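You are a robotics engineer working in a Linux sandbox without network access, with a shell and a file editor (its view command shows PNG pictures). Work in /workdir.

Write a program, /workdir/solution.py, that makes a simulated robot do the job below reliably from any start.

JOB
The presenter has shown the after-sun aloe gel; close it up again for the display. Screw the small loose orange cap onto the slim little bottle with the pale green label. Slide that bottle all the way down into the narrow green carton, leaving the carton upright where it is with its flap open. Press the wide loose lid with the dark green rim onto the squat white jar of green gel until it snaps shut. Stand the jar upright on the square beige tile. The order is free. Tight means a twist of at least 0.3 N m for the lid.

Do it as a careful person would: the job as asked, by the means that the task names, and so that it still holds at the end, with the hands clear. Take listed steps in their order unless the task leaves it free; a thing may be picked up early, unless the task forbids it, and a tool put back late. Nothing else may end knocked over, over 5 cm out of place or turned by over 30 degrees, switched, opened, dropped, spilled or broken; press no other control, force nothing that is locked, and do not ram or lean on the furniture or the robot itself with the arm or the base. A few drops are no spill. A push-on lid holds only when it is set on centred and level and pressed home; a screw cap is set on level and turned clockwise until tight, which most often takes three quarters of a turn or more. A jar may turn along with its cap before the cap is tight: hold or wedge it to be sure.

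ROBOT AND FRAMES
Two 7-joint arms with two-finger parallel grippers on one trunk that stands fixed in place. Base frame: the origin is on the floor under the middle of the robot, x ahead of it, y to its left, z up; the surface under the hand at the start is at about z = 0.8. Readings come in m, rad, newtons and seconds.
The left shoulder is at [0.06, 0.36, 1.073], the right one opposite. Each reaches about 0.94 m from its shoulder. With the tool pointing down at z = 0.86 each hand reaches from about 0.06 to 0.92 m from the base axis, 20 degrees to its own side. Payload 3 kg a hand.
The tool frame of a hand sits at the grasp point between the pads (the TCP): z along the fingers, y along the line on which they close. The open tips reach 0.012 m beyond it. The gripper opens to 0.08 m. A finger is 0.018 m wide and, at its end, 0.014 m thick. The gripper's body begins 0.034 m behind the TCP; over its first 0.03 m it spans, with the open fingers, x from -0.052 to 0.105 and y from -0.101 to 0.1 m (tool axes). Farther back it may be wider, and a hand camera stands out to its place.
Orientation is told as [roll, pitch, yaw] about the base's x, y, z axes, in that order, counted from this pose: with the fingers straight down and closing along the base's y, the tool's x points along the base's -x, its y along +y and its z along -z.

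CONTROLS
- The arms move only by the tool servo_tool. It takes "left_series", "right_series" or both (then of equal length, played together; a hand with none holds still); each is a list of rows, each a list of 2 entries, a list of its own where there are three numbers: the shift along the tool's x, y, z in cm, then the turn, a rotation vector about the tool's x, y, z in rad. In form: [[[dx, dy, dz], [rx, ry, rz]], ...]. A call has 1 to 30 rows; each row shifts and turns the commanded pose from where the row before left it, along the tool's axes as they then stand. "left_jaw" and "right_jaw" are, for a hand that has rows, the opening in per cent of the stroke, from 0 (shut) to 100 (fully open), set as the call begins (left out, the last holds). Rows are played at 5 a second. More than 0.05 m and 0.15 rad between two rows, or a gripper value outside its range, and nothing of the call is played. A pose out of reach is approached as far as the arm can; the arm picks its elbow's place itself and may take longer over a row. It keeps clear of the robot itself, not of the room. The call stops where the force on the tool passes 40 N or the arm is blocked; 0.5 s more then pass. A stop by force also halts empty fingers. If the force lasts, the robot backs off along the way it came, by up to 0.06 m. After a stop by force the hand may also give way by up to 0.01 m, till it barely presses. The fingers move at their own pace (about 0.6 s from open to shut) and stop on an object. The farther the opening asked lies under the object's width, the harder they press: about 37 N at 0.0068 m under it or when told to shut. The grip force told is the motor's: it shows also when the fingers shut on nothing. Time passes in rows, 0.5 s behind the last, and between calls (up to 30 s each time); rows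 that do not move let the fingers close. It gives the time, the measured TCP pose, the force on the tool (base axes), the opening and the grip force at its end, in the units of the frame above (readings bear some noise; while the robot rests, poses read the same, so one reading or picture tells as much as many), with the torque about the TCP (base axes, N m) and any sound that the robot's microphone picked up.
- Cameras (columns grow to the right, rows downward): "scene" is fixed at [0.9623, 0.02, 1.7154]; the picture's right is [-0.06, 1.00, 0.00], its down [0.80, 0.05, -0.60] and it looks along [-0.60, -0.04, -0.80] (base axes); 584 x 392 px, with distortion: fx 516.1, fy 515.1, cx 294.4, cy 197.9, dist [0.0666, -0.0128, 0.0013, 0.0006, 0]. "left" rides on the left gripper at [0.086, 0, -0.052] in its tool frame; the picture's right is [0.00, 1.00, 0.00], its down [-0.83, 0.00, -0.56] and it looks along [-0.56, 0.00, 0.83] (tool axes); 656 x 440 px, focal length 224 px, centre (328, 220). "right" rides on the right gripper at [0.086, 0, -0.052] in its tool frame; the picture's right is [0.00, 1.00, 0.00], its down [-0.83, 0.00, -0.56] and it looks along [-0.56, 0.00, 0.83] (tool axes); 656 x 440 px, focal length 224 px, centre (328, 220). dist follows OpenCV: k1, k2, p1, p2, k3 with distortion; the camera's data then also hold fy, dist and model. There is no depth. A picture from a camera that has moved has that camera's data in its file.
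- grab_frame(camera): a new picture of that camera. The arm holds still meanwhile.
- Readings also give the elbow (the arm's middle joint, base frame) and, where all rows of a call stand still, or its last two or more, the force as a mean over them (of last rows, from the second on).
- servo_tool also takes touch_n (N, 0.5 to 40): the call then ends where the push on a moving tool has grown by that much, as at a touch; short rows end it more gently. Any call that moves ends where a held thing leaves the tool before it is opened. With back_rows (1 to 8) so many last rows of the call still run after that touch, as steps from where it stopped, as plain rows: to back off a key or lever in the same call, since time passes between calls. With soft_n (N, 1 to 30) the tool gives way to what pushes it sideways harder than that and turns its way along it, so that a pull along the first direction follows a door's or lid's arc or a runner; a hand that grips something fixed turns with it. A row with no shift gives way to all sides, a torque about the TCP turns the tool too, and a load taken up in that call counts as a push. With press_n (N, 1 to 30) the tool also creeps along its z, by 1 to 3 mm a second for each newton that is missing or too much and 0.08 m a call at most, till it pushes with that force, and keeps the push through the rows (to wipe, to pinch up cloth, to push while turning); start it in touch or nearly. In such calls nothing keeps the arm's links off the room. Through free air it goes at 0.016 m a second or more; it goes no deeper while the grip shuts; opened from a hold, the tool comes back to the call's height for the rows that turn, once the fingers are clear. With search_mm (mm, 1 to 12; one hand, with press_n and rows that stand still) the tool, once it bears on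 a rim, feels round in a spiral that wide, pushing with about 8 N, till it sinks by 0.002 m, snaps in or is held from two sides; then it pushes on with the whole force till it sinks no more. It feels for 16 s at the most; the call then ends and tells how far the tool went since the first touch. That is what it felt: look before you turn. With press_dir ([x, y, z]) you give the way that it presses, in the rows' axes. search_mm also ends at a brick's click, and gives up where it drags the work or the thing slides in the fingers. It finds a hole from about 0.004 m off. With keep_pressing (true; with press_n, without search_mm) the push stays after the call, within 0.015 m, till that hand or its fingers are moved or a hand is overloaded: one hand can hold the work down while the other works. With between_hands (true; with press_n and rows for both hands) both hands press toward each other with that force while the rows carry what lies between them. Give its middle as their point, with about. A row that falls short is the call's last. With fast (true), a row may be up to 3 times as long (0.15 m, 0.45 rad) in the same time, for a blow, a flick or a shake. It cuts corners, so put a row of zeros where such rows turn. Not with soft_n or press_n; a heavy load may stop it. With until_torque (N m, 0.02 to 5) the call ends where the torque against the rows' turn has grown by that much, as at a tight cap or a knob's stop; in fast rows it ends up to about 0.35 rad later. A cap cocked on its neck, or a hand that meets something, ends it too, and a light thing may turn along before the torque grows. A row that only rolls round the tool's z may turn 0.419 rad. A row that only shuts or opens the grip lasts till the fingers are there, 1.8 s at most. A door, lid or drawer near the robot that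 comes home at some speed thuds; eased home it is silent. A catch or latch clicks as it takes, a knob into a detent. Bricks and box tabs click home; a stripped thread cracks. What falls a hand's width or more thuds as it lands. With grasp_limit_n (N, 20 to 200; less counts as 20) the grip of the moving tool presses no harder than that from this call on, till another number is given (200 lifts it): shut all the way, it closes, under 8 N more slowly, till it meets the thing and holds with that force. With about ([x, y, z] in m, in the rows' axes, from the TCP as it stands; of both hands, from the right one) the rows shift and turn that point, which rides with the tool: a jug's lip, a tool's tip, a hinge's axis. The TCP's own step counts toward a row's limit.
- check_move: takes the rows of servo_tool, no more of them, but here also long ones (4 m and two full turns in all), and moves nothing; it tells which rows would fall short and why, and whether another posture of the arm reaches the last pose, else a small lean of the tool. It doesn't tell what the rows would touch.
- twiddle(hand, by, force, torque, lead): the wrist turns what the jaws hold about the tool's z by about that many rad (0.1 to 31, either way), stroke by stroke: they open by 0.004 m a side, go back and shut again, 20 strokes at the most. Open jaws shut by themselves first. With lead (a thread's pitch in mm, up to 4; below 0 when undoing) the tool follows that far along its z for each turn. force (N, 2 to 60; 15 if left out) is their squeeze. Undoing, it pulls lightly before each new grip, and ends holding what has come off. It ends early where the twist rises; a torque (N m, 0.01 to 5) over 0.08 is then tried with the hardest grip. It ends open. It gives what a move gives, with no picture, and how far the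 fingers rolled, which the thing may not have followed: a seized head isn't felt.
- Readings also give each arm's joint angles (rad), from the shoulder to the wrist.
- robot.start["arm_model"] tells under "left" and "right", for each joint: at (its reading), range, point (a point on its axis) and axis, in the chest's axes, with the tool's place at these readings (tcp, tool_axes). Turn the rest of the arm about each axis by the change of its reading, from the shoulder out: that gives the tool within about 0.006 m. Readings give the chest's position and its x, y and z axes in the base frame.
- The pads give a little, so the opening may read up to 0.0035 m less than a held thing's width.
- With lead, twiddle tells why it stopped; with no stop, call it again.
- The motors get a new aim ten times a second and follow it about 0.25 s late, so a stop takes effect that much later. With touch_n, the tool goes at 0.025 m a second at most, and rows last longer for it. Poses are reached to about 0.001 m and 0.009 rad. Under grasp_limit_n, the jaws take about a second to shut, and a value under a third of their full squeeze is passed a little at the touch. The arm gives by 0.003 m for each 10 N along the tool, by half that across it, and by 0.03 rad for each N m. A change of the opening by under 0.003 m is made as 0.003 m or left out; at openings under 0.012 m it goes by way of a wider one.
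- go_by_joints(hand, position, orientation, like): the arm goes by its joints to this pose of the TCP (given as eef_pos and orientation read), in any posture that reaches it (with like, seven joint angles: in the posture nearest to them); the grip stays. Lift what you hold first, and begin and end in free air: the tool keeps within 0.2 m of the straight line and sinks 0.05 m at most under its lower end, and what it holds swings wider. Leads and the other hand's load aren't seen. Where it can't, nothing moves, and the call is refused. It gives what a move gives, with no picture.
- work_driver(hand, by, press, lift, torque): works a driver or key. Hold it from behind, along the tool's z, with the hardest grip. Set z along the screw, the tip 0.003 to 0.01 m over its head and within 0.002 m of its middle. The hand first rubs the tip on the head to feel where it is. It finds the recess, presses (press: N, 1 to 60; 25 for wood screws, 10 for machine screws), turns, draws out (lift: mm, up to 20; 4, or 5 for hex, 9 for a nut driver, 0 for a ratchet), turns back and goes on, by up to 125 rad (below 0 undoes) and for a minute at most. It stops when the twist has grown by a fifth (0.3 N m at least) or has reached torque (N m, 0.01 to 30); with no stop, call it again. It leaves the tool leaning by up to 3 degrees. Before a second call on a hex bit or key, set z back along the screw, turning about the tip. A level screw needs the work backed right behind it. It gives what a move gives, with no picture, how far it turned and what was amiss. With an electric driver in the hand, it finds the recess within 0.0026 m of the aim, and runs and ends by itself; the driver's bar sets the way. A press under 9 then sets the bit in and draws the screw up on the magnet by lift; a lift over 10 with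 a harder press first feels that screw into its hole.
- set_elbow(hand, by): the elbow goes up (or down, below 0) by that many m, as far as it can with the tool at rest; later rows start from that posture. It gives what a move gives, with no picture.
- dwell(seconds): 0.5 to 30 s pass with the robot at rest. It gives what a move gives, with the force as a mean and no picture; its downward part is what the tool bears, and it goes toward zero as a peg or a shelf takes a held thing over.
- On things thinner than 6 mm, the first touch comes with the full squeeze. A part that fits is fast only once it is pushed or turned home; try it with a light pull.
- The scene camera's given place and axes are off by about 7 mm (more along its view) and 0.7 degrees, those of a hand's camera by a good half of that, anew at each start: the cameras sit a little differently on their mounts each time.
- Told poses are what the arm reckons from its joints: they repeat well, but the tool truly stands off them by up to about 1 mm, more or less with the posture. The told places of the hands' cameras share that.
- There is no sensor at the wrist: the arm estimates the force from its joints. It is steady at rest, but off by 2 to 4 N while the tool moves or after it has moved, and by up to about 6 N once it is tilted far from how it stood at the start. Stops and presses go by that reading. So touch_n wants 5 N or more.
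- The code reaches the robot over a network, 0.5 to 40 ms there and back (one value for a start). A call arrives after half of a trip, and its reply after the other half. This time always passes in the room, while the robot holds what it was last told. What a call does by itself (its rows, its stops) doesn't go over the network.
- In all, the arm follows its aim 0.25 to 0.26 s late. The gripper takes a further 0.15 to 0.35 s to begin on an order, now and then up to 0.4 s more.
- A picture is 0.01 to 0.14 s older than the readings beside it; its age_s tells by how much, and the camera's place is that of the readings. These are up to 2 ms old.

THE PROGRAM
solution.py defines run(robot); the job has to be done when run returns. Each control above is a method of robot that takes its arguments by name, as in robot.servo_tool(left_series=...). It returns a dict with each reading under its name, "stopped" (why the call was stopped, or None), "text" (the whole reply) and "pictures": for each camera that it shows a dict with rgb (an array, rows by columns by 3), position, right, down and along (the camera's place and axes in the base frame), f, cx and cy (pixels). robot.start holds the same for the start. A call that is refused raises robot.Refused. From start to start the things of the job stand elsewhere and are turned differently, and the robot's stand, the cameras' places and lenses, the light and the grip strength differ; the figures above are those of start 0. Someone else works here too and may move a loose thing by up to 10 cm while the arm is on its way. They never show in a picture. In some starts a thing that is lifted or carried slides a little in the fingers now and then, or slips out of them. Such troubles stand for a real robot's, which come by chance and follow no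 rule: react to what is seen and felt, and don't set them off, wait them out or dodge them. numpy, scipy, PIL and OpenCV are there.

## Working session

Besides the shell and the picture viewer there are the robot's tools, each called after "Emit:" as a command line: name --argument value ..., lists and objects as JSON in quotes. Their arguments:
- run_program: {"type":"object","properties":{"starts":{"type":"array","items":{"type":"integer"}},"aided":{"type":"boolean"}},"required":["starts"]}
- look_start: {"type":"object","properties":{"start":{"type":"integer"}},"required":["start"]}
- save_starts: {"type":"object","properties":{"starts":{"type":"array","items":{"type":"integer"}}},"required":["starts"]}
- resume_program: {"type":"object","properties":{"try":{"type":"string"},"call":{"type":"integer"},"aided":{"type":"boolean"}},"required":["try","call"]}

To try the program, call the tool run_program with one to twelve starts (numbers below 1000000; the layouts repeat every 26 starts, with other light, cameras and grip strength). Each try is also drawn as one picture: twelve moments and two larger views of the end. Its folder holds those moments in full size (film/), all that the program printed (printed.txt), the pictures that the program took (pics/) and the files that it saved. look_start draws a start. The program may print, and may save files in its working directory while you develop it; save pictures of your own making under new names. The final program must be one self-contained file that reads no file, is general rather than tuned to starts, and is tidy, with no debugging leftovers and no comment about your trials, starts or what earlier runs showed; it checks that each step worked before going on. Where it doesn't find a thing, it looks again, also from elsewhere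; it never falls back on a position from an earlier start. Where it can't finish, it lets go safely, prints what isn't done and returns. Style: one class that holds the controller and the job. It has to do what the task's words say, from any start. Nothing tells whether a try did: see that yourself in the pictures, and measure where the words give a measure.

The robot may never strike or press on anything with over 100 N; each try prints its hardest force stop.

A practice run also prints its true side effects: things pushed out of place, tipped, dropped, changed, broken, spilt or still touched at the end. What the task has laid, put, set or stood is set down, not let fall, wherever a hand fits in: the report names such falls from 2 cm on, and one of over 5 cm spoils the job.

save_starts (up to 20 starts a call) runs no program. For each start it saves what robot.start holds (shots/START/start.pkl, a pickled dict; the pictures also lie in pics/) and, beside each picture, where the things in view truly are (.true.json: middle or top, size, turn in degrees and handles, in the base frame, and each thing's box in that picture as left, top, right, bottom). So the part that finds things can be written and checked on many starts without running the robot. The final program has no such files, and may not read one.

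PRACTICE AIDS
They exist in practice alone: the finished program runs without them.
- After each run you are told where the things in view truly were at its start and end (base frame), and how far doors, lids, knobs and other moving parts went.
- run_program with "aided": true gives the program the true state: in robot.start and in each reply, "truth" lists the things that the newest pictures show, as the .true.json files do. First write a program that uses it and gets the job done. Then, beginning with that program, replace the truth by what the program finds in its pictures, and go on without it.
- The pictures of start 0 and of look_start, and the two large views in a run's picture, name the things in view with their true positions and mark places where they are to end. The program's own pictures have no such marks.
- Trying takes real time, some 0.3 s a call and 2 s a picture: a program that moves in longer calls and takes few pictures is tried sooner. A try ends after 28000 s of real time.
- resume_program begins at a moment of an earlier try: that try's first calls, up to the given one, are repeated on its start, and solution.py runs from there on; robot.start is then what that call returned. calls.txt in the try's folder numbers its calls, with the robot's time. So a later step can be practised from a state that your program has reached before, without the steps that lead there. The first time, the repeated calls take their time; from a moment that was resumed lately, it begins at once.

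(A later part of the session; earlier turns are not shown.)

View /workdir/dev/v/a.png

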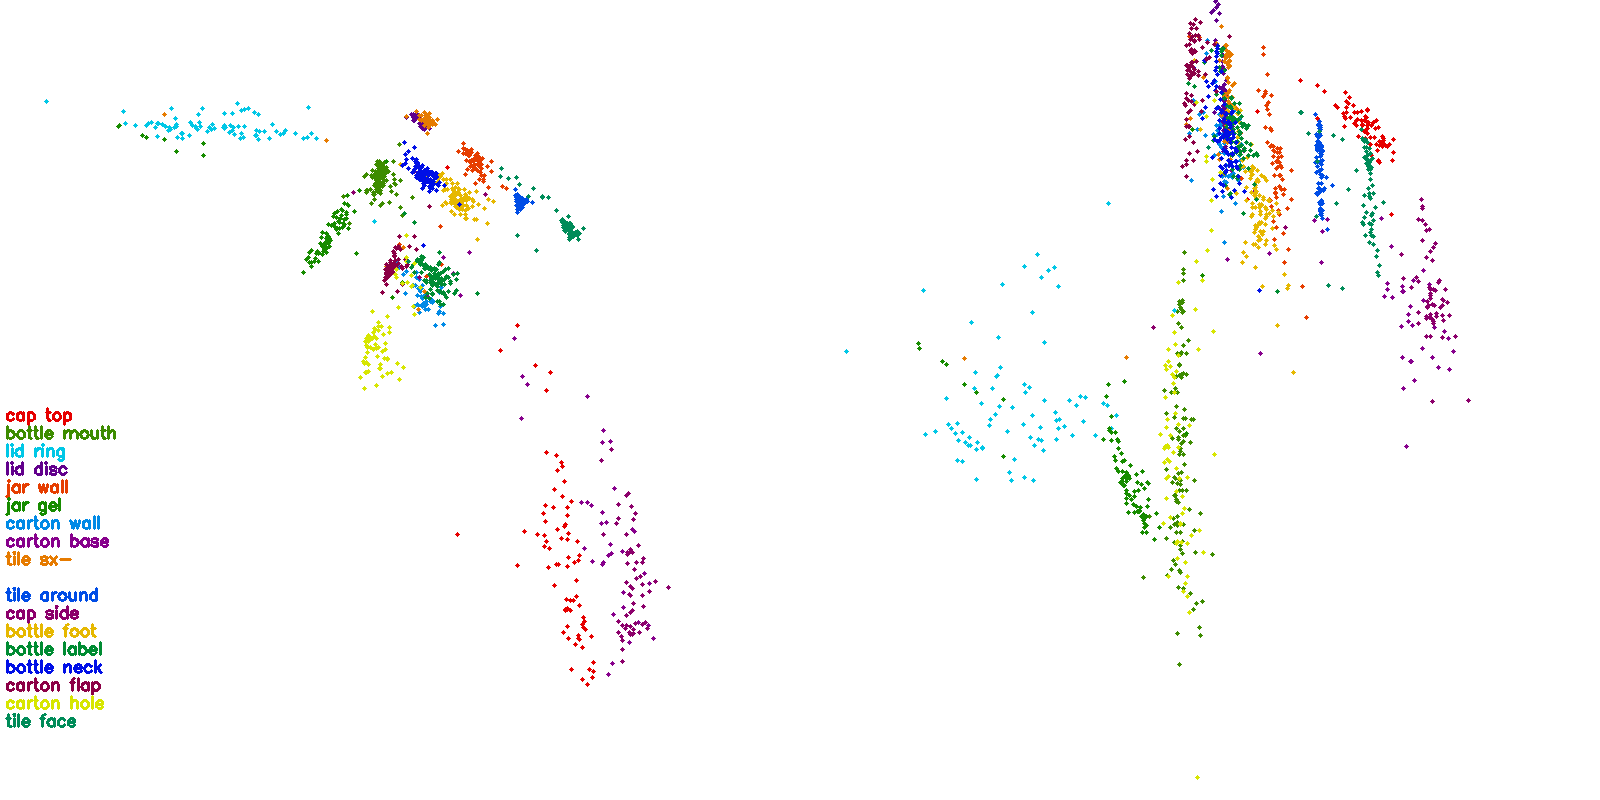

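```bash
cd /workdir/dev && wc -l src/*.py *.py && cat src/a_head.py src/b_motion.py
```

```text
   74 src/a_head.py
  191 src/b_motion.py
  266 src/d_job.py
   63 src/x_aided.py
   45 base.py
   38 col.py
   12 common.py
  120 geo.py
   31 geo2.py
   21 kin.py
   10 mont.py
   29 plan.py
   22 rect.py
    4 short.py
   15 views.py
  941 total
import cv2
import numpy as np
from scipy.optimize import least_squares
from scipy.spatial.transform import Rotation

HANDS = ("left", "right")
OTHER = {"left": "right", "right": "left"}
SIDE = {"left": 1.0, "right": -1.0}
DOWN = np.diag([-1.0, 1.0, -1.0])
STILL = [[0.0, 0.0, 0.0], [0.0, 0.0, 0.0]]
STROKE = 0.08
TIP = 0.012
TABLE = 0.8

# Radius and height of the round things.
ROUND = {"cap": (0.012, 0.016), "bottle": (0.015, 0.122), "capped bottle": (0.015, 0.126),
         "lid": (0.036, 0.0095), "jar": (0.032, 0.049), "shut jar": (0.036, 0.053)}
# Height of the TCP over the thing's foot, the width gripped there and the opening to come with.
GRIP = {"cap": (0.0142, 0.024, 0.044), "bottle": (0.121, 0.0175, 0.044),
        "capped bottle": (0.124, 0.024, 0.044), "lid": (0.0142, 0.072, 0.08),
        "jar": (0.035, 0.064, 0.08), "shut jar": (0.05, 0.072, 0.08)}
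CARTON = (0.020, 0.023, 0.136)
TILE = (0.06, 0.012)
LEANS = (-0.45, -0.3, -0.15, 0.15, 0.3)
# The hand and the wrist without the fingers: low and high corners of boxes in the tool frame.
HAND_BOXES = [[-0.026, -0.104, -0.125, 0.026, 0.104, -0.034],
              [-0.053, -0.018, -0.088, 0.0, 0.018, -0.048],
              [0.0, -0.016, -0.105, 0.108, 0.016, -0.05],
              [-0.047, -0.047, -0.31, 0.047, 0.047, -0.11],
              [-0.03, -0.097, -0.168, 0.03, 0.097, -0.11]]


def axes(pose):
    """The tool's axes, as columns, for a pose [x, y, z, roll, pitch, yaw]."""
    return Rotation.from_euler("xyz", pose[3:]).as_matrix() @ DOWN


def raised(pose, by):
    return pose + np.array([0.0, 0.0, by, 0.0, 0.0, 0.0])


def backed(pose, by):
    """The pose drawn back along the fingers."""
    return pose - np.r_[by * axes(pose)[:, 2], 0.0, 0.0, 0.0]


def between(start, goal, step, turn):
    """Evenly spaced poses after start, up to goal."""
    change = goal - start
    count = np.ceil(max(np.linalg.norm(change[:3]) / step, np.abs(change[3:]).sum() / turn, 1.0))
    return [start + change * share for share in np.arange(1, count + 1) / count]


def circle(count):
    angle = np.linspace(0.0, 2 * np.pi, count, endpoint=False)
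    return np.c_[np.cos(angle), np.sin(angle), np.zeros(count)]


def placed(points, place):
    """Points of a thing's own frame in the base frame, for its place [x, y, z, yaw]."""
    return Rotation.from_euler("z", place[3]).apply(points) + place[:3]


class AloeGelJob:
    def __init__(self, robot):
        self.robot = robot
        self.now = dict(robot.start)
        self.aim = {hand: self.pose(hand) for hand in HANDS}
        self.gap = {hand: STROKE for hand in HANDS}
        self.load = {hand: None for hand in HANDS}
        self.at = {}
        self.clutter = np.zeros((0, 3))
        self.heard = ""

    # ---- Moving ----

    def pose(self, hand):
        """The measured pose, its yaw counted on through the wrist's whole range."""
        pose = np.array(self.now[hand + "_eef_pos"] + self.now[hand + "_orientation"], float)
        pose[5] += 2 * np.pi * np.round((self.mid_yaw(hand, pose) - pose[5]) / (2 * np.pi))
        return pose

    def opening(self, hand):
        return self.now[hand + "_opening"]

    def servo(self, hand, rows, **options):
        """Plays rows with one hand and returns why they were stopped, if they were."""
        reply = self.robot.servo_tool(**{hand + "_series": rows}, **options)
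        self.now.update(reply)
        self.heard += str(reply.get("heard", ""))
        return reply["stopped"]

    def glide(self, hand, *goals, step=0.045, turn=0.14, **options):
        """Goes through the goals in straight lines; returns why it stopped early, or None."""
        path = [self.aim[hand]]
        for goal in goals:
            path += between(path[-1], goal, step, turn)
        for first in range(0, len(path) - 1, 30):
            part = path[first:first + 31]
            rows = [[(axes(a).T @ (b - a)[:3] * 100).tolist(),
                     Rotation.from_matrix(axes(a).T @ axes(b)).as_rotvec().tolist()]
                    for a, b in zip(part, part[1:])]
            stopped = self.servo(hand, rows, **options)
            self.aim[hand] = self.pose(hand) if stopped else part[-1]
            if stopped:
                return stopped
        return None

    def move(self, hand, *goals, **options):
        """A move through free air, which has to arrive."""
        for way in (goals, goals[-1:]):
            stopped = self.glide(hand, *way, **options)
            self.check_load(hand)
            miss = self.pose(hand) - self.aim[hand]
            if stopped or np.linalg.norm(miss[:3]) > 0.012:
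                raise RuntimeError(f"the {hand} hand did not arrive: {stopped or 'out of reach'}")
            self.aim[hand] = self.aim[hand] + 0.6 * miss
            if np.linalg.norm(miss[:3]) < 0.0025:
                return

    def touch(self, hand, goal, force=6.0, step=0.004):
        """Creeps toward the goal; true if something was met on the way."""
        stopped = self.glide(hand, goal, step=step, touch_n=force)
        self.check_load(hand)
        return bool(stopped)

    def jaws(self, hand, gap):
        self.gap[hand] = gap
        if self.servo(hand, [STILL], **{hand + "_jaw": 100 * gap / STROKE}):
            self.aim[hand] = self.pose(hand)
            raise RuntimeError(f"the {hand} fingers met something")

    def check_load(self, hand):
        name = self.load[hand] and self.load[hand][0]
        if name and self.opening(hand) < 0.5 * GRIP[name][1]:
            self.load[hand] = None
            raise RuntimeError(f"the {name} slipped out of the {hand} hand")

    # ---- Reach ----

    def chain(self, hand, joints):
        """The TCP, the tool's axes, and each joint's point and axis at these joint angles."""
        model = self.robot.start["arm_model"][hand]
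        turn, shift = np.eye(3), np.array(self.robot.start["chest position"])
        points, directions = [], []
        for point, axis, angle in zip(model["point"], model["axis"], joints - model["at"]):
            points.append(turn @ point + shift)
            directions.append(turn @ axis)
            step = cv2.Rodrigues(directions[-1] * angle)[0]
            turn, shift = step @ turn, step @ (shift - points[-1]) + points[-1]
        return turn @ model["tcp"] + shift, turn @ np.transpose(model["tool_axes"]), np.array(points), np.array(directions)

    def posture(self, hand, pose):
        """Joint angles, elbow up and well inside their ranges, that reach the pose; else None."""
        joints = np.array(self.robot.start["arm_model"][hand]["at"])
        low, high = np.transpose(self.robot.start["arm_model"][hand]["range"]) + [[0.1], [-0.1]]
        low[3] = 0.7
        home = np.array(self.robot.start[hand + "_eef_pos"] + self.robot.start[hand + "_orientation"])
        for goal in between(home, pose, 0.1, 0.35) + [pose] * 6:
            tcp, tool, points, directions = self.chain(hand, joints)
            miss = np.r_[goal[:3] - tcp, Rotation.from_matrix(axes(goal) @ tool.T).as_rotvec()]
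            jacobian = np.vstack([np.cross(directions, tcp - points).T, directions.T])
            upright = -0.3 * joints * (np.arange(7) == 2)
            change = np.linalg.solve(jacobian @ jacobian.T + 1e-4 * np.eye(6), miss - jacobian @ upright)
            joints = np.clip(joints + upright + jacobian.T @ change, low, high)
        return joints if np.linalg.norm(miss) < 0.003 else None

    def reaches(self, hand, *poses):
        return all(self.posture(hand, pose) is not None for pose in poses)

    def shoulder(self, hand):
        return self.chain(hand, np.zeros(7))[2][0]

    def bearing(self, hand, point):
        return np.arctan2(*(point[:2] - self.shoulder(hand)[:2])[::-1])

    def mid_yaw(self, hand, point):
        """The yaw over the point at which the last joint is in the middle of its range."""
        return self.bearing(hand, point) - SIDE[hand] * np.pi / 4

    # ---- Room ----

    def hull(self, name):
        """Points on the surface of a thing that has been found."""
        if name == "tile":
            grid = np.mgrid[-1:1:13j, -1:1:13j].reshape(2, -1).T * TILE[0]
            points = np.c_[grid, np.full(len(grid), TILE[1])]
        elif name == "carton":
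            box = np.mgrid[-1:1:4j, -1:1:4j, 0:1:11j].reshape(3, -1).T * CARTON
            flap = [[CARTON[0] + out, y * CARTON[1], CARTON[2] + up] for y in (-1, -0.33, 0.33, 1)
                    for out, up in ((0.013, 0.003), (0.026, 0.005), (0.04, 0.008), (0.042, 0.022))]
            points = np.vstack([box, flap])
        else:
            radius, height = ROUND[name]
            points = np.vstack([circle(int(radius * 600)) * radius + [0, 0, z]
                                for z in np.linspace(height, 0, 2 + int(height / 0.015))])
        return placed(points, self.at[name])

    def obstacles(self, skip=()):
        return np.vstack([self.hull(name) for name in self.at if name not in skip] + [[[9.0, 9.0, 9.0]]])

    def room(self, hand, poses, points, gap, load=None):
        """The least distance from the points to the hand and its load, over the poses."""
        boxes = np.array(HAND_BOXES + [[-0.0105, min(s * gap / 2, s * (gap / 2 + thick)), back,
                                        0.0105, max(s * gap / 2, s * (gap / 2 + thick)), front]
                                       for s in (-1, 1) for thick, back, front in ((0.016, -0.014, TIP), (0.029, -0.036, -0.014))])
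        middle, half = (boxes[:, 3:] + boxes[:, :3]) / 2, (boxes[:, 3:] - boxes[:, :3]) / 2
        shoulder, least = self.shoulder(hand), 0.1
        for pose in poses:
            tool = axes(pose)
            near = points[np.linalg.norm(points - pose[:3] + 0.1 * tool[:, 2], axis=1) < 0.3]
            if not len(near):
                continue
            beyond = np.abs(((near - pose[:3]) @ tool)[:, None] - middle) - half
            least = min(least, np.linalg.norm(np.maximum(beyond, 0), axis=2).min())
            flange = pose[:3] - 0.207 * tool[:, 2]
            across = np.cross(tool[:, 2], shoulder + [0, 0, 0.3] - flange)
            across /= np.linalg.norm(across)
            wrist = near - flange - 0.088 * np.cross(across, tool[:, 2])
            least = min(least, np.linalg.norm(wrist - np.outer(np.clip(wrist @ across, -0.08, 0.08), across), axis=1).min() - 0.06)
            if load:
                name, hang = load
                aside = np.linalg.norm(near[:, :2] - pose[:2], axis=1) - ROUND[name][0]
                least = min(least, np.hypot(np.maximum(aside, 0), np.maximum(pose[2] - hang - near[:, 2], 0)).min())
        return least

    def stance(self, hand, point, gap, skip=(), tilts=(0.0,), yaws=None, rise=0.05, least=0.01):
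        """The roomiest pose with the TCP at the point that the hand can come straight down to."""
        points, bearing = self.obstacles(skip), self.bearing(hand, point)
        if yaws is None:
            yaws = self.mid_yaw(hand, point) + np.radians(np.arange(-150, 151, 10))
        ranked = []
        for tilt in tilts:
            for yaw in yaws:
                pose = np.r_[point[:2], point[2] + 0.009 * abs(np.sin(tilt)), 0.0, tilt, yaw]
                way = [backed(pose, by) for by in (0.0, 0.02, 0.045, 0.07, 0.1, 0.13, 0.16)]
                room = self.room(hand, way, points, gap)
                if room >= least:
                    merit = min(room, 0.035) + 0.5 * min(self.room(hand, way[:1], self.clutter, gap), 0.02)
                    ranked.append((0.003 * abs(yaw - bearing) + 0.03 * abs(tilt) - merit, pose))
        ranked.sort(key=lambda entry: entry[0])
        return next((pose for _, pose in ranked[:40] if self.reaches(hand, pose, backed(pose, rise))), None)

    def travel(self, hand, goal):
        """Goes back, across and in to the goal, no higher than it takes to keep clear."""
        start, points = self.aim[hand], np.vstack([self.obstacles(), self.clutter])
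        for height in np.arange(min(start[2], goal[2]), 1.3, 0.02):
            ends = [backed(pose, max(height - pose[2], 0.0)) for pose in (start, goal)]
            way = between(*ends, 0.015, 0.1)
            if (self.room(hand, way, points, self.gap[hand], self.load[hand]) > 0.02
                    and self.reaches(hand, *way[len(way) // 2::len(way)])):
                goals = [pose for pose, end in zip(ends, (start, goal)) if pose[2] > end[2]]
                return self.move(hand, *goals, goal, step=0.03 if self.load[hand] else 0.045)
        raise RuntimeError(f"the {hand} hand has no clear way")

    def park(self, hand):
        rest = np.array([0.33, 0.56 * SIDE[hand], 1.2, 0.0, 0.0, 0.0])
        if np.abs(self.aim[hand] - rest).max() > 0.03:
            self.rise(hand)
            self.move(hand, rest)

    def rise(self, hand, height=1.06):
        if self.aim[hand][2] < height:
            self.glide(hand, backed(self.aim[hand], height - self.aim[hand][2]))
```

```bash
cd /workdir/dev && cat src/d_job.py src/x_aided.py
```

```text
    # ---- Picking and placing ----

    def grip_stance(self, hand, name, place=None, tilts=(0.0,), without=None):
        place = self.at[name] if place is None else place
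        height, _, gap = GRIP[name]
        return self.stance(hand, place[:3] + [0, 0, height], gap, (name, without), tilts)

    def pick(self, hand, name, tilts=(0.0,)):
        self.park(OTHER[hand])
        height, width, gap = GRIP[name]
        for _ in range(4):
            pose = self.grip_stance(hand, name, tilts=tilts)
            if pose is None:
                raise RuntimeError(f"the {hand} hand cannot get at the {name}")
            if self.gap[hand] != gap:
                self.jaws(hand, gap)
            self.travel(hand, backed(pose, 0.04))
            self.pinpoint(hand, name)
            if np.linalg.norm(self.at[name][:2] - pose[:2]) < 0.008:
                break
        else:
            raise RuntimeError(f"the {name} does not stay where it was seen")
        pose[:2] = self.at[name][:2]
        self.move(hand, backed(pose, 0.04), backed(pose, 0.018))
        if self.touch(hand, pose, 8.0) and self.pose(hand)[2] > pose[2] + 0.002:
            raise RuntimeError(f"the fingers met something above the {name}")
        if self.pose(hand)[2] < pose[2] - 0.001:
            self.move(hand, raised(self.aim[hand], 0.001))
        self.jaws(hand, 0.0)
        if not -0.004 < self.opening(hand) - width < 0.001:
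            raise RuntimeError(f"the fingers missed the {name}")
        self.gap[hand] = width
        self.load[hand] = (name, self.pose(hand)[2] - self.at.pop(name)[2])
        self.move(hand, backed(pose, 0.025), step=0.01)

    def put(self, hand, place):
        name, hang = self.load[hand]
        pose = self.stance(hand, np.r_[place[:2], place[2] + hang], GRIP[name][2], ("tile",), (self.aim[hand][4],))
        if pose is None:
            raise RuntimeError(f"there is no room to put the {name} down")
        pose[2] = place[2] + hang
        self.travel(hand, backed(pose, 0.025))
        self.move(hand, raised(pose, 0.012))
        self.inspect(hand)
        if not self.touch(hand, raised(pose, -0.008)):
            raise RuntimeError(f"the {name} did not come to stand")
        self.release(hand)
        self.at[name] = np.r_[self.pose(hand)[:2], place[2], 0.0]
        self.move(hand, backed(self.aim[hand], 0.04))

    def set_on(self, hand, seat, depth):
        """Lowers a cap or lid at points ever farther round its seat, till it sinks past the rim."""
        name = self.load[hand][0]
        for k in range(20):
            pose = seat + np.r_[0.0005 * np.sqrt(k) * np.array([np.cos(2.4 * k), np.sin(2.4 * k)]), np.zeros(4)]
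            over = raised(pose, depth + 0.004)
            self.move(hand, raised(self.aim[hand], over[2] - self.aim[hand][2]) if k else raised(over, 0.01), over)
            if not self.touch(hand, raised(pose, -0.006), step=0.003):
                raise RuntimeError(f"there is nothing under the {name}")
            self.note("peck", k, self.pose(hand)[:3] - seat[:3])
            if self.pose(hand)[2] < seat[2] + 0.5 * depth:
                return
        raise RuntimeError(f"the {name} does not go over the rim")

    def release(self, hand):
        name, self.load[hand] = self.load[hand][0], None
        self.jaws(hand, GRIP[name][2])

    def free_spot(self, name, hands, near):
        """A bare place with room around it that all these hands reach."""
        spots = np.mgrid[0.3:0.8:0.02, -0.4:0.45:0.02].reshape(2, -1).T
        points = np.vstack([self.obstacles((name,)), self.clutter])
        tall = np.where(points[:, 2] > TABLE + 0.07, 0.06, 0.0)
        space = np.array([(np.linalg.norm(points[:, :2] - spot, axis=1) - tall).min() for spot in spots])
        cost = np.linalg.norm(spots - near[:2], axis=1) - 5 * np.minimum(space, 0.09)
        for spot in spots[np.argsort(cost)]:
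            place = np.r_[spot, TABLE, 0.0]
            if (all(0.37 < np.linalg.norm(spot - self.shoulder(hand)[:2]) < 0.72 for hand in hands)
                    and all(self.grip_stance(hand, name, place) is not None for hand in hands)):
                return place
        raise RuntimeError(f"there is no free spot for the {name}")

    def bring(self, name, to):
        """Sets a thing on a free spot where the hand 'to' can take it from straight above."""
        for tilts in ((0.0,), LEANS):
            for hand in (to, OTHER[to]):
                if self.grip_stance(hand, name, tilts=tilts) is not None:
                    spot = self.free_spot(name, {hand, to}, self.at[name])
                    self.pick(hand, name, tilts)
                    return self.put(hand, spot)
        raise RuntimeError(f"no hand can get at the {name}")

    def lay_open(self, name, hand):
        """Sees to it that the hand can take a thing from straight above."""
        if self.grip_stance(hand, name) is not None:
            return
        for other in sorted(set(ROUND) & set(self.at) - {name}):
            if self.grip_stance(hand, name, without=other) is not None:
                return self.bring(other, hand)
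        self.bring(name, hand)

    # ---- The bottle ----

    def screwing_stroke(self, hand):
        """The first and last pose of a long clockwise stroke over the bottle, or None."""
        point = self.at["bottle"][:3] + [0, 0, 0.124]
        first, last = (np.r_[point, 0.0, 0.0, self.mid_yaw(hand, point) + yaw] for yaw in (2.4, -2.4))
        way = between(first, last, 1.0, 0.15)
        if self.room(hand, way, self.obstacles(("bottle", "cap")), 0.044) > 0.01 and self.reaches(hand, first, last):
            return first, last
        return None

    def screw_cap_on(self):
        hand = "left"
        if self.screwing_stroke(hand) is None:
            self.bring("bottle", hand)
        self.lay_open("cap", hand)
        self.pick(hand, "cap")
        first, last = self.screwing_stroke(hand)
        for back in (3.0, 1.5, 0.0):
            self.travel(hand, raised(first, 0.04) - [0, 0, 0, 0, 0, back])
            self.pinpoint(hand, "bottle")
            first, last = self.screwing_stroke(hand)
        offset = self.inspect(hand)
        first[:2] = self.at["bottle"][:2] - offset[:2]
        first[2] = TABLE + 0.112 + self.load[hand][1]
        self.set_on(hand, first, 0.0095)
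        seat = self.pose(hand)[2]
        self.note("seat", seat - self.load[hand][1])
        start = raised(self.aim[hand], -0.0025)
        self.glide(hand, start)
        self.glide(hand, start + np.array([0, 0, -0.0024, 0, 0, -4.8]))
        self.note("sunk", seat - self.pose(hand)[2])
        self.at.pop("bottle")
        self.load[hand] = ("capped bottle", self.pose(hand)[2] - TABLE)
        self.move(hand, raised(self.aim[hand], 0.03), step=0.01)
        self.inspect(hand)

    def meeting(self, hand):
        """Where the hand holds the bottle up, and the other hand's pose that grips it from the side."""
        helper, points = OTHER[hand], np.vstack([self.obstacles(), self.clutter])
        spots = np.mgrid[0.4:0.61:0.05, -0.05:0.21:0.05, 0.935:1.13:0.03].reshape(3, -1).T * [1, SIDE[hand], 1]
        cost = np.linalg.norm(spots[:, :2] - self.aim[hand][:2], axis=1) + 3 * spots[:, 2]
        for spot in spots[np.argsort(cost)]:
            side = np.r_[spot, 0.0, -1.45, SIDE[hand] * np.pi / 2]
            ready = side - np.r_[0.0, 0.07 * SIDE[hand], np.zeros(4)]
            top = np.r_[spot + [0, 0, self.load[hand][1] - 0.05], 0.0, 0.0, self.mid_yaw(hand, spot) + 2.0]
            if (self.room(helper, [side, ready], points, STROKE) > 0.025
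                    and self.room(hand, between(top, top - [0, 0, 0, 0, 0, 4.0], 1.0, 0.3), points, 0.044, self.load[hand]) > 0.025
                    and self.reaches(helper, side, ready) and self.reaches(hand, top)):
                return top, ready, side
        raise RuntimeError("there is no room for the hands to meet")

    def tighten_cap(self, hand):
        helper = OTHER[hand]
        top, ready, side = self.meeting(hand)
        self.travel(hand, top)
        self.jaws(helper, STROKE)
        above = raised(ready, 1.16 - ready[2]) - np.r_[0.0, 0.08 * SIDE[hand], np.zeros(4)]
        self.move(helper, above, ready + [0, -0.02 * SIDE[hand], 0, 0, 0, 0], ready)
        self.look(helper)
        self.inspect(hand)
        self.move(helper, side, step=0.02)
        self.look(helper)
        self.jaws(helper, 0.0)
        if abs(self.opening(helper) - 0.03) > 0.004:
            raise RuntimeError("the bottle is not between the fingers")
        self.inspect(hand)
        self.twist(hand)
        self.jaws(hand, 0.044)
        self.move(hand, raised(self.aim[hand], 0.005))
        self.jaws(hand, 0.0)
        self.gap[hand] = 0.024
        self.load[hand] = ("capped bottle", self.load[hand][1] + 0.005)
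        self.jaws(helper, STROKE)
        self.move(helper, ready, above)
        self.park(helper)

    def twist(self, hand):
        end = self.aim[hand] - [0, 0, 0, 0, 0, 3.0]
        self.glide(hand, end, turn=0.08, until_torque=0.28)
        for _ in range(5):
            self.glide(hand, self.aim[hand] - [0, 0, 0, 0, 0, 0.16], turn=0.08)
        self.glide(hand, self.aim[hand] + [0, 0, 0, 0, 0, 0.03])

    def carton_stance(self, hand, hang):
        place = self.at["carton"]
        yaws = place[3] + np.pi * np.arange(-2, 3)
        yaws = [yaw + off for yaw in yaws for off in (-0.5, 0.0, 0.5) if abs(yaw + off - self.mid_yaw(hand, place)) < 2.6]
        return self.stance(hand, place[:3] + [0, 0, CARTON[2] + TIP + 0.002], 0.032, ("carton", "capped bottle"),
                           yaws=yaws, rise=hang + 0.01, least=0.005)

    def box_bottle(self, hand):
        if self.carton_stance(hand, self.load[hand][1]) is None:
            self.put(hand, self.free_spot("capped bottle", HANDS, self.aim[hand]))
            hand = OTHER[hand]
            self.pick(hand, "capped bottle")
        hang = self.load[hand][1]
        pose = self.carton_stance(hand, hang)
        self.travel(hand, raised(pose, hang + 0.01))
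        self.pinpoint(hand, "carton")
        self.inspect(hand)
        pose[:2] = self.at["carton"][:2]
        self.move(hand, raised(pose, hang - 0.005))
        self.look(hand)
        if self.touch(hand, pose, step=0.005) and self.pose(hand)[2] > pose[2] + 0.005:
            raise RuntimeError("the bottle caught on the carton")
        self.load[hand] = None
        self.jaws(hand, 0.032)
        self.move(hand, raised(pose, 0.05))
        self.look(hand)

    # ---- The jar ----

    def tile_spot(self, hand):
        """A place on the tile, its middle if there is room, where the hand can stand the jar."""
        for shift in np.vstack([np.zeros(3), 0.012 * circle(6)]):
            place = self.at["tile"] + np.r_[shift[:2], TILE[1], 0.0]
            if self.stance(hand, place[:3] + [0, 0, 0.057], STROKE, ("tile", "jar", "shut jar")) is not None:
                return place
        return None

    def shut_jar(self):
        def lacks(hand):
            return (2 * (self.grip_stance(hand, "jar") is None) + 2 * (self.grip_stance(hand, "lid") is None)
                    + (self.tile_spot(hand) is None))
        hand = min(HANDS[::-1], key=lacks)
        if self.stance(hand, self.at["jar"][:3] + [0, 0, 0.057], STROKE, ("jar", "lid")) is None:
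            self.bring("jar", hand)
        self.lay_open("lid", hand)
        self.pick(hand, "lid")
        pose = self.stance(hand, self.at["jar"][:3] + [0, 0, 0.0448 + self.load[hand][1]], STROKE, ("jar",))
        self.travel(hand, raised(pose, 0.07))
        self.pinpoint(hand, "jar")
        self.move(hand, raised(pose, 0.03))
        self.pinpoint(hand, "jar")
        offset = self.inspect(hand)
        pose[:2] = self.at["jar"][:2] - offset[:2]
        self.heard = ""
        self.set_on(hand, pose, 0.0045)
        for _ in range(6):
            self.glide(hand, raised(self.aim[hand], -0.003), step=0.002)
            if "snap" in self.heard or self.now[hand + "_ft_force"][2] > 26:
                break
        if "snap" not in self.heard:
            raise RuntimeError("the lid did not snap")
        self.at.pop("jar")
        self.load[hand] = ("shut jar", self.pose(hand)[2] - TABLE)
        self.move(hand, raised(pose, 0.025), step=0.005)
        if self.tile_spot(hand) is None:
            self.put(hand, self.free_spot("shut jar", HANDS, self.aim[hand]))
            hand = OTHER[hand]
            self.pick(hand, "shut jar")
        self.travel(hand, raised(self.stance(hand, self.tile_spot(hand)[:3] + [0, 0, 0.057], STROKE, ("tile",)), 0.04))
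        self.pinpoint(hand, "tile")
        self.put(hand, self.tile_spot(hand))
        self.look(hand)
        self.park(hand)

    def work(self):
        self.survey()
        self.screw_cap_on()
        self.tighten_cap("left")
        self.box_bottle("left")
        self.shut_jar()


import json, traceback
class Dev(AloeGelJob):
    def __init__(self, robot):
        super().__init__(robot)
        self.f = open("out.txt", "w"); self.T = {}; self.calls = 0; self.shots = []; self.absorb(robot.start)
        self.clutter = np.array([[9.0, 9, 9]])
    def absorb(self, reply):
        for t in reply.get("truth") or []:
            n = t["name"]
            if n == "lid": n = "cap" if t["size"][0] < 0.04 else "lid"
            if n == "gel carton" and "top" in t: continue
            n = {"aloe gel bottle": "bottle", "aloe gel jar": "jar", "gel carton": "carton", "swatch tile": "tile"}.get(n, n)
            self.T[n] = t
    def note(self, *a):
        print("  #", *[np.round(x, 4) if isinstance(x, (float, np.ndarray)) else x for x in a], file=self.f, flush=True)
    def servo(self, hand, rows, **o):
        before = dict(self.T)
        s = super().servo(hand, rows, **o); self.calls += 1; self.absorb(self.now); n = self.now
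        ch = [f"{k}{v['centre']}y{v['yaw']:.0f}t{v['tilt']}" for k, v in self.T.items() if k in ("cap", "bottle", "jar", "lid", "carton", "tile") and k in before and (v["centre"], v["yaw"], v["tilt"]) != (before[k]["centre"], before[k]["yaw"], before[k]["tilt"])]
        who = [f.name for f in traceback.extract_stack()[:-1] if f.name not in ("glide", "servo", "run", "work", "<module>", "_run_code", "_run_module_as_main")][-2:]
        print(f"{self.calls} t{n['time']:.0f} {'/'.join(who)} {hand[0]} {n[hand+'_eef_pos']}{n[hand+'_orientation']} F{n[hand+'_ft_force']} Tz{n[hand+'_torque'][2]} o{n[hand+'_opening']} g{n[hand+'_gripper_force']} {('TOUCH' if 'as much as was asked' in (s or '') else s or '')[:120]} {n.pop('heard', '')} {' '.join(ch)}".replace(", ", ","), file=self.f, flush=True)
        return s
    def look(self, hand, tag="look"):
        r = self.robot.grab_frame(camera=hand); self.calls += 1; self.absorb(r)
        self.shots.append(dict(call=self.calls, cam=hand, tag=tag, truth=dict(self.T), pose=self.pose(hand).tolist() if hand != "scene" else None, opening=self.opening(hand) if hand != "scene" else None, load=self.load.get(hand)))
        json.dump(self.shots, open("shots.json", "w"))
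    def place_of(self, n):
        t = self.T[{"capped bottle": "bottle", "shut jar": "jar"}.get(n, n)]
        yaw = np.radians(t["yaw"]) + (np.pi / 2 if n == "carton" else 0)
        return np.array([t["centre"][0], t["centre"][1], TABLE, (yaw + np.pi) % (2 * np.pi) - np.pi])
    def survey(self):
        for hand in HANDS:
            self.park(OTHER[hand])
            for y in (0.3, 0.06):
                self.move(hand, np.array([0.55, y * SIDE[hand], 1.13, 0, 0.35, 0])); self.look(hand, "survey")
            self.park(hand)
        for n in ("cap", "bottle", "jar", "lid", "carton", "tile"): self.at[n] = self.place_of(n)
        self.clutter = np.array([v["centre"] for k, v in self.T.items() if "shuttle" in k or "mask" in k and "centre" in v])
    def pinpoint(self, hand, name):
        self.look(hand, "pin " + name)
        for n in self.at:
            p = self.place_of(n)
            if np.linalg.norm(p[:2] - self.at[n][:2]) > 0.006: self.note("MOVED", n, self.at[n], p)
            self.at[n] = p
    def inspect(self, hand):
        name = self.load[hand][0]
        self.look(hand, "held " + name)
        t = self.T[{"capped bottle": "cap", "shut jar": "lid"}.get(name, name)]
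        off = np.array(t["centre"]) - self.pose(hand)[:3]
        self.note("held", name, off, t["tilt"])
        if np.linalg.norm(off[:2]) > 0.015: raise RuntimeError('lost ' + name)
        return off


def run(robot):
    job = Dev(robot)
    try:
        job.work()
    except Exception as e:
        print("FAILED", e); job.note("FAILED", e)
        for h in HANDS: job.look(h, "fail")
        job.servo("left", [STILL] * 8); job.look("scene", "fail")
```

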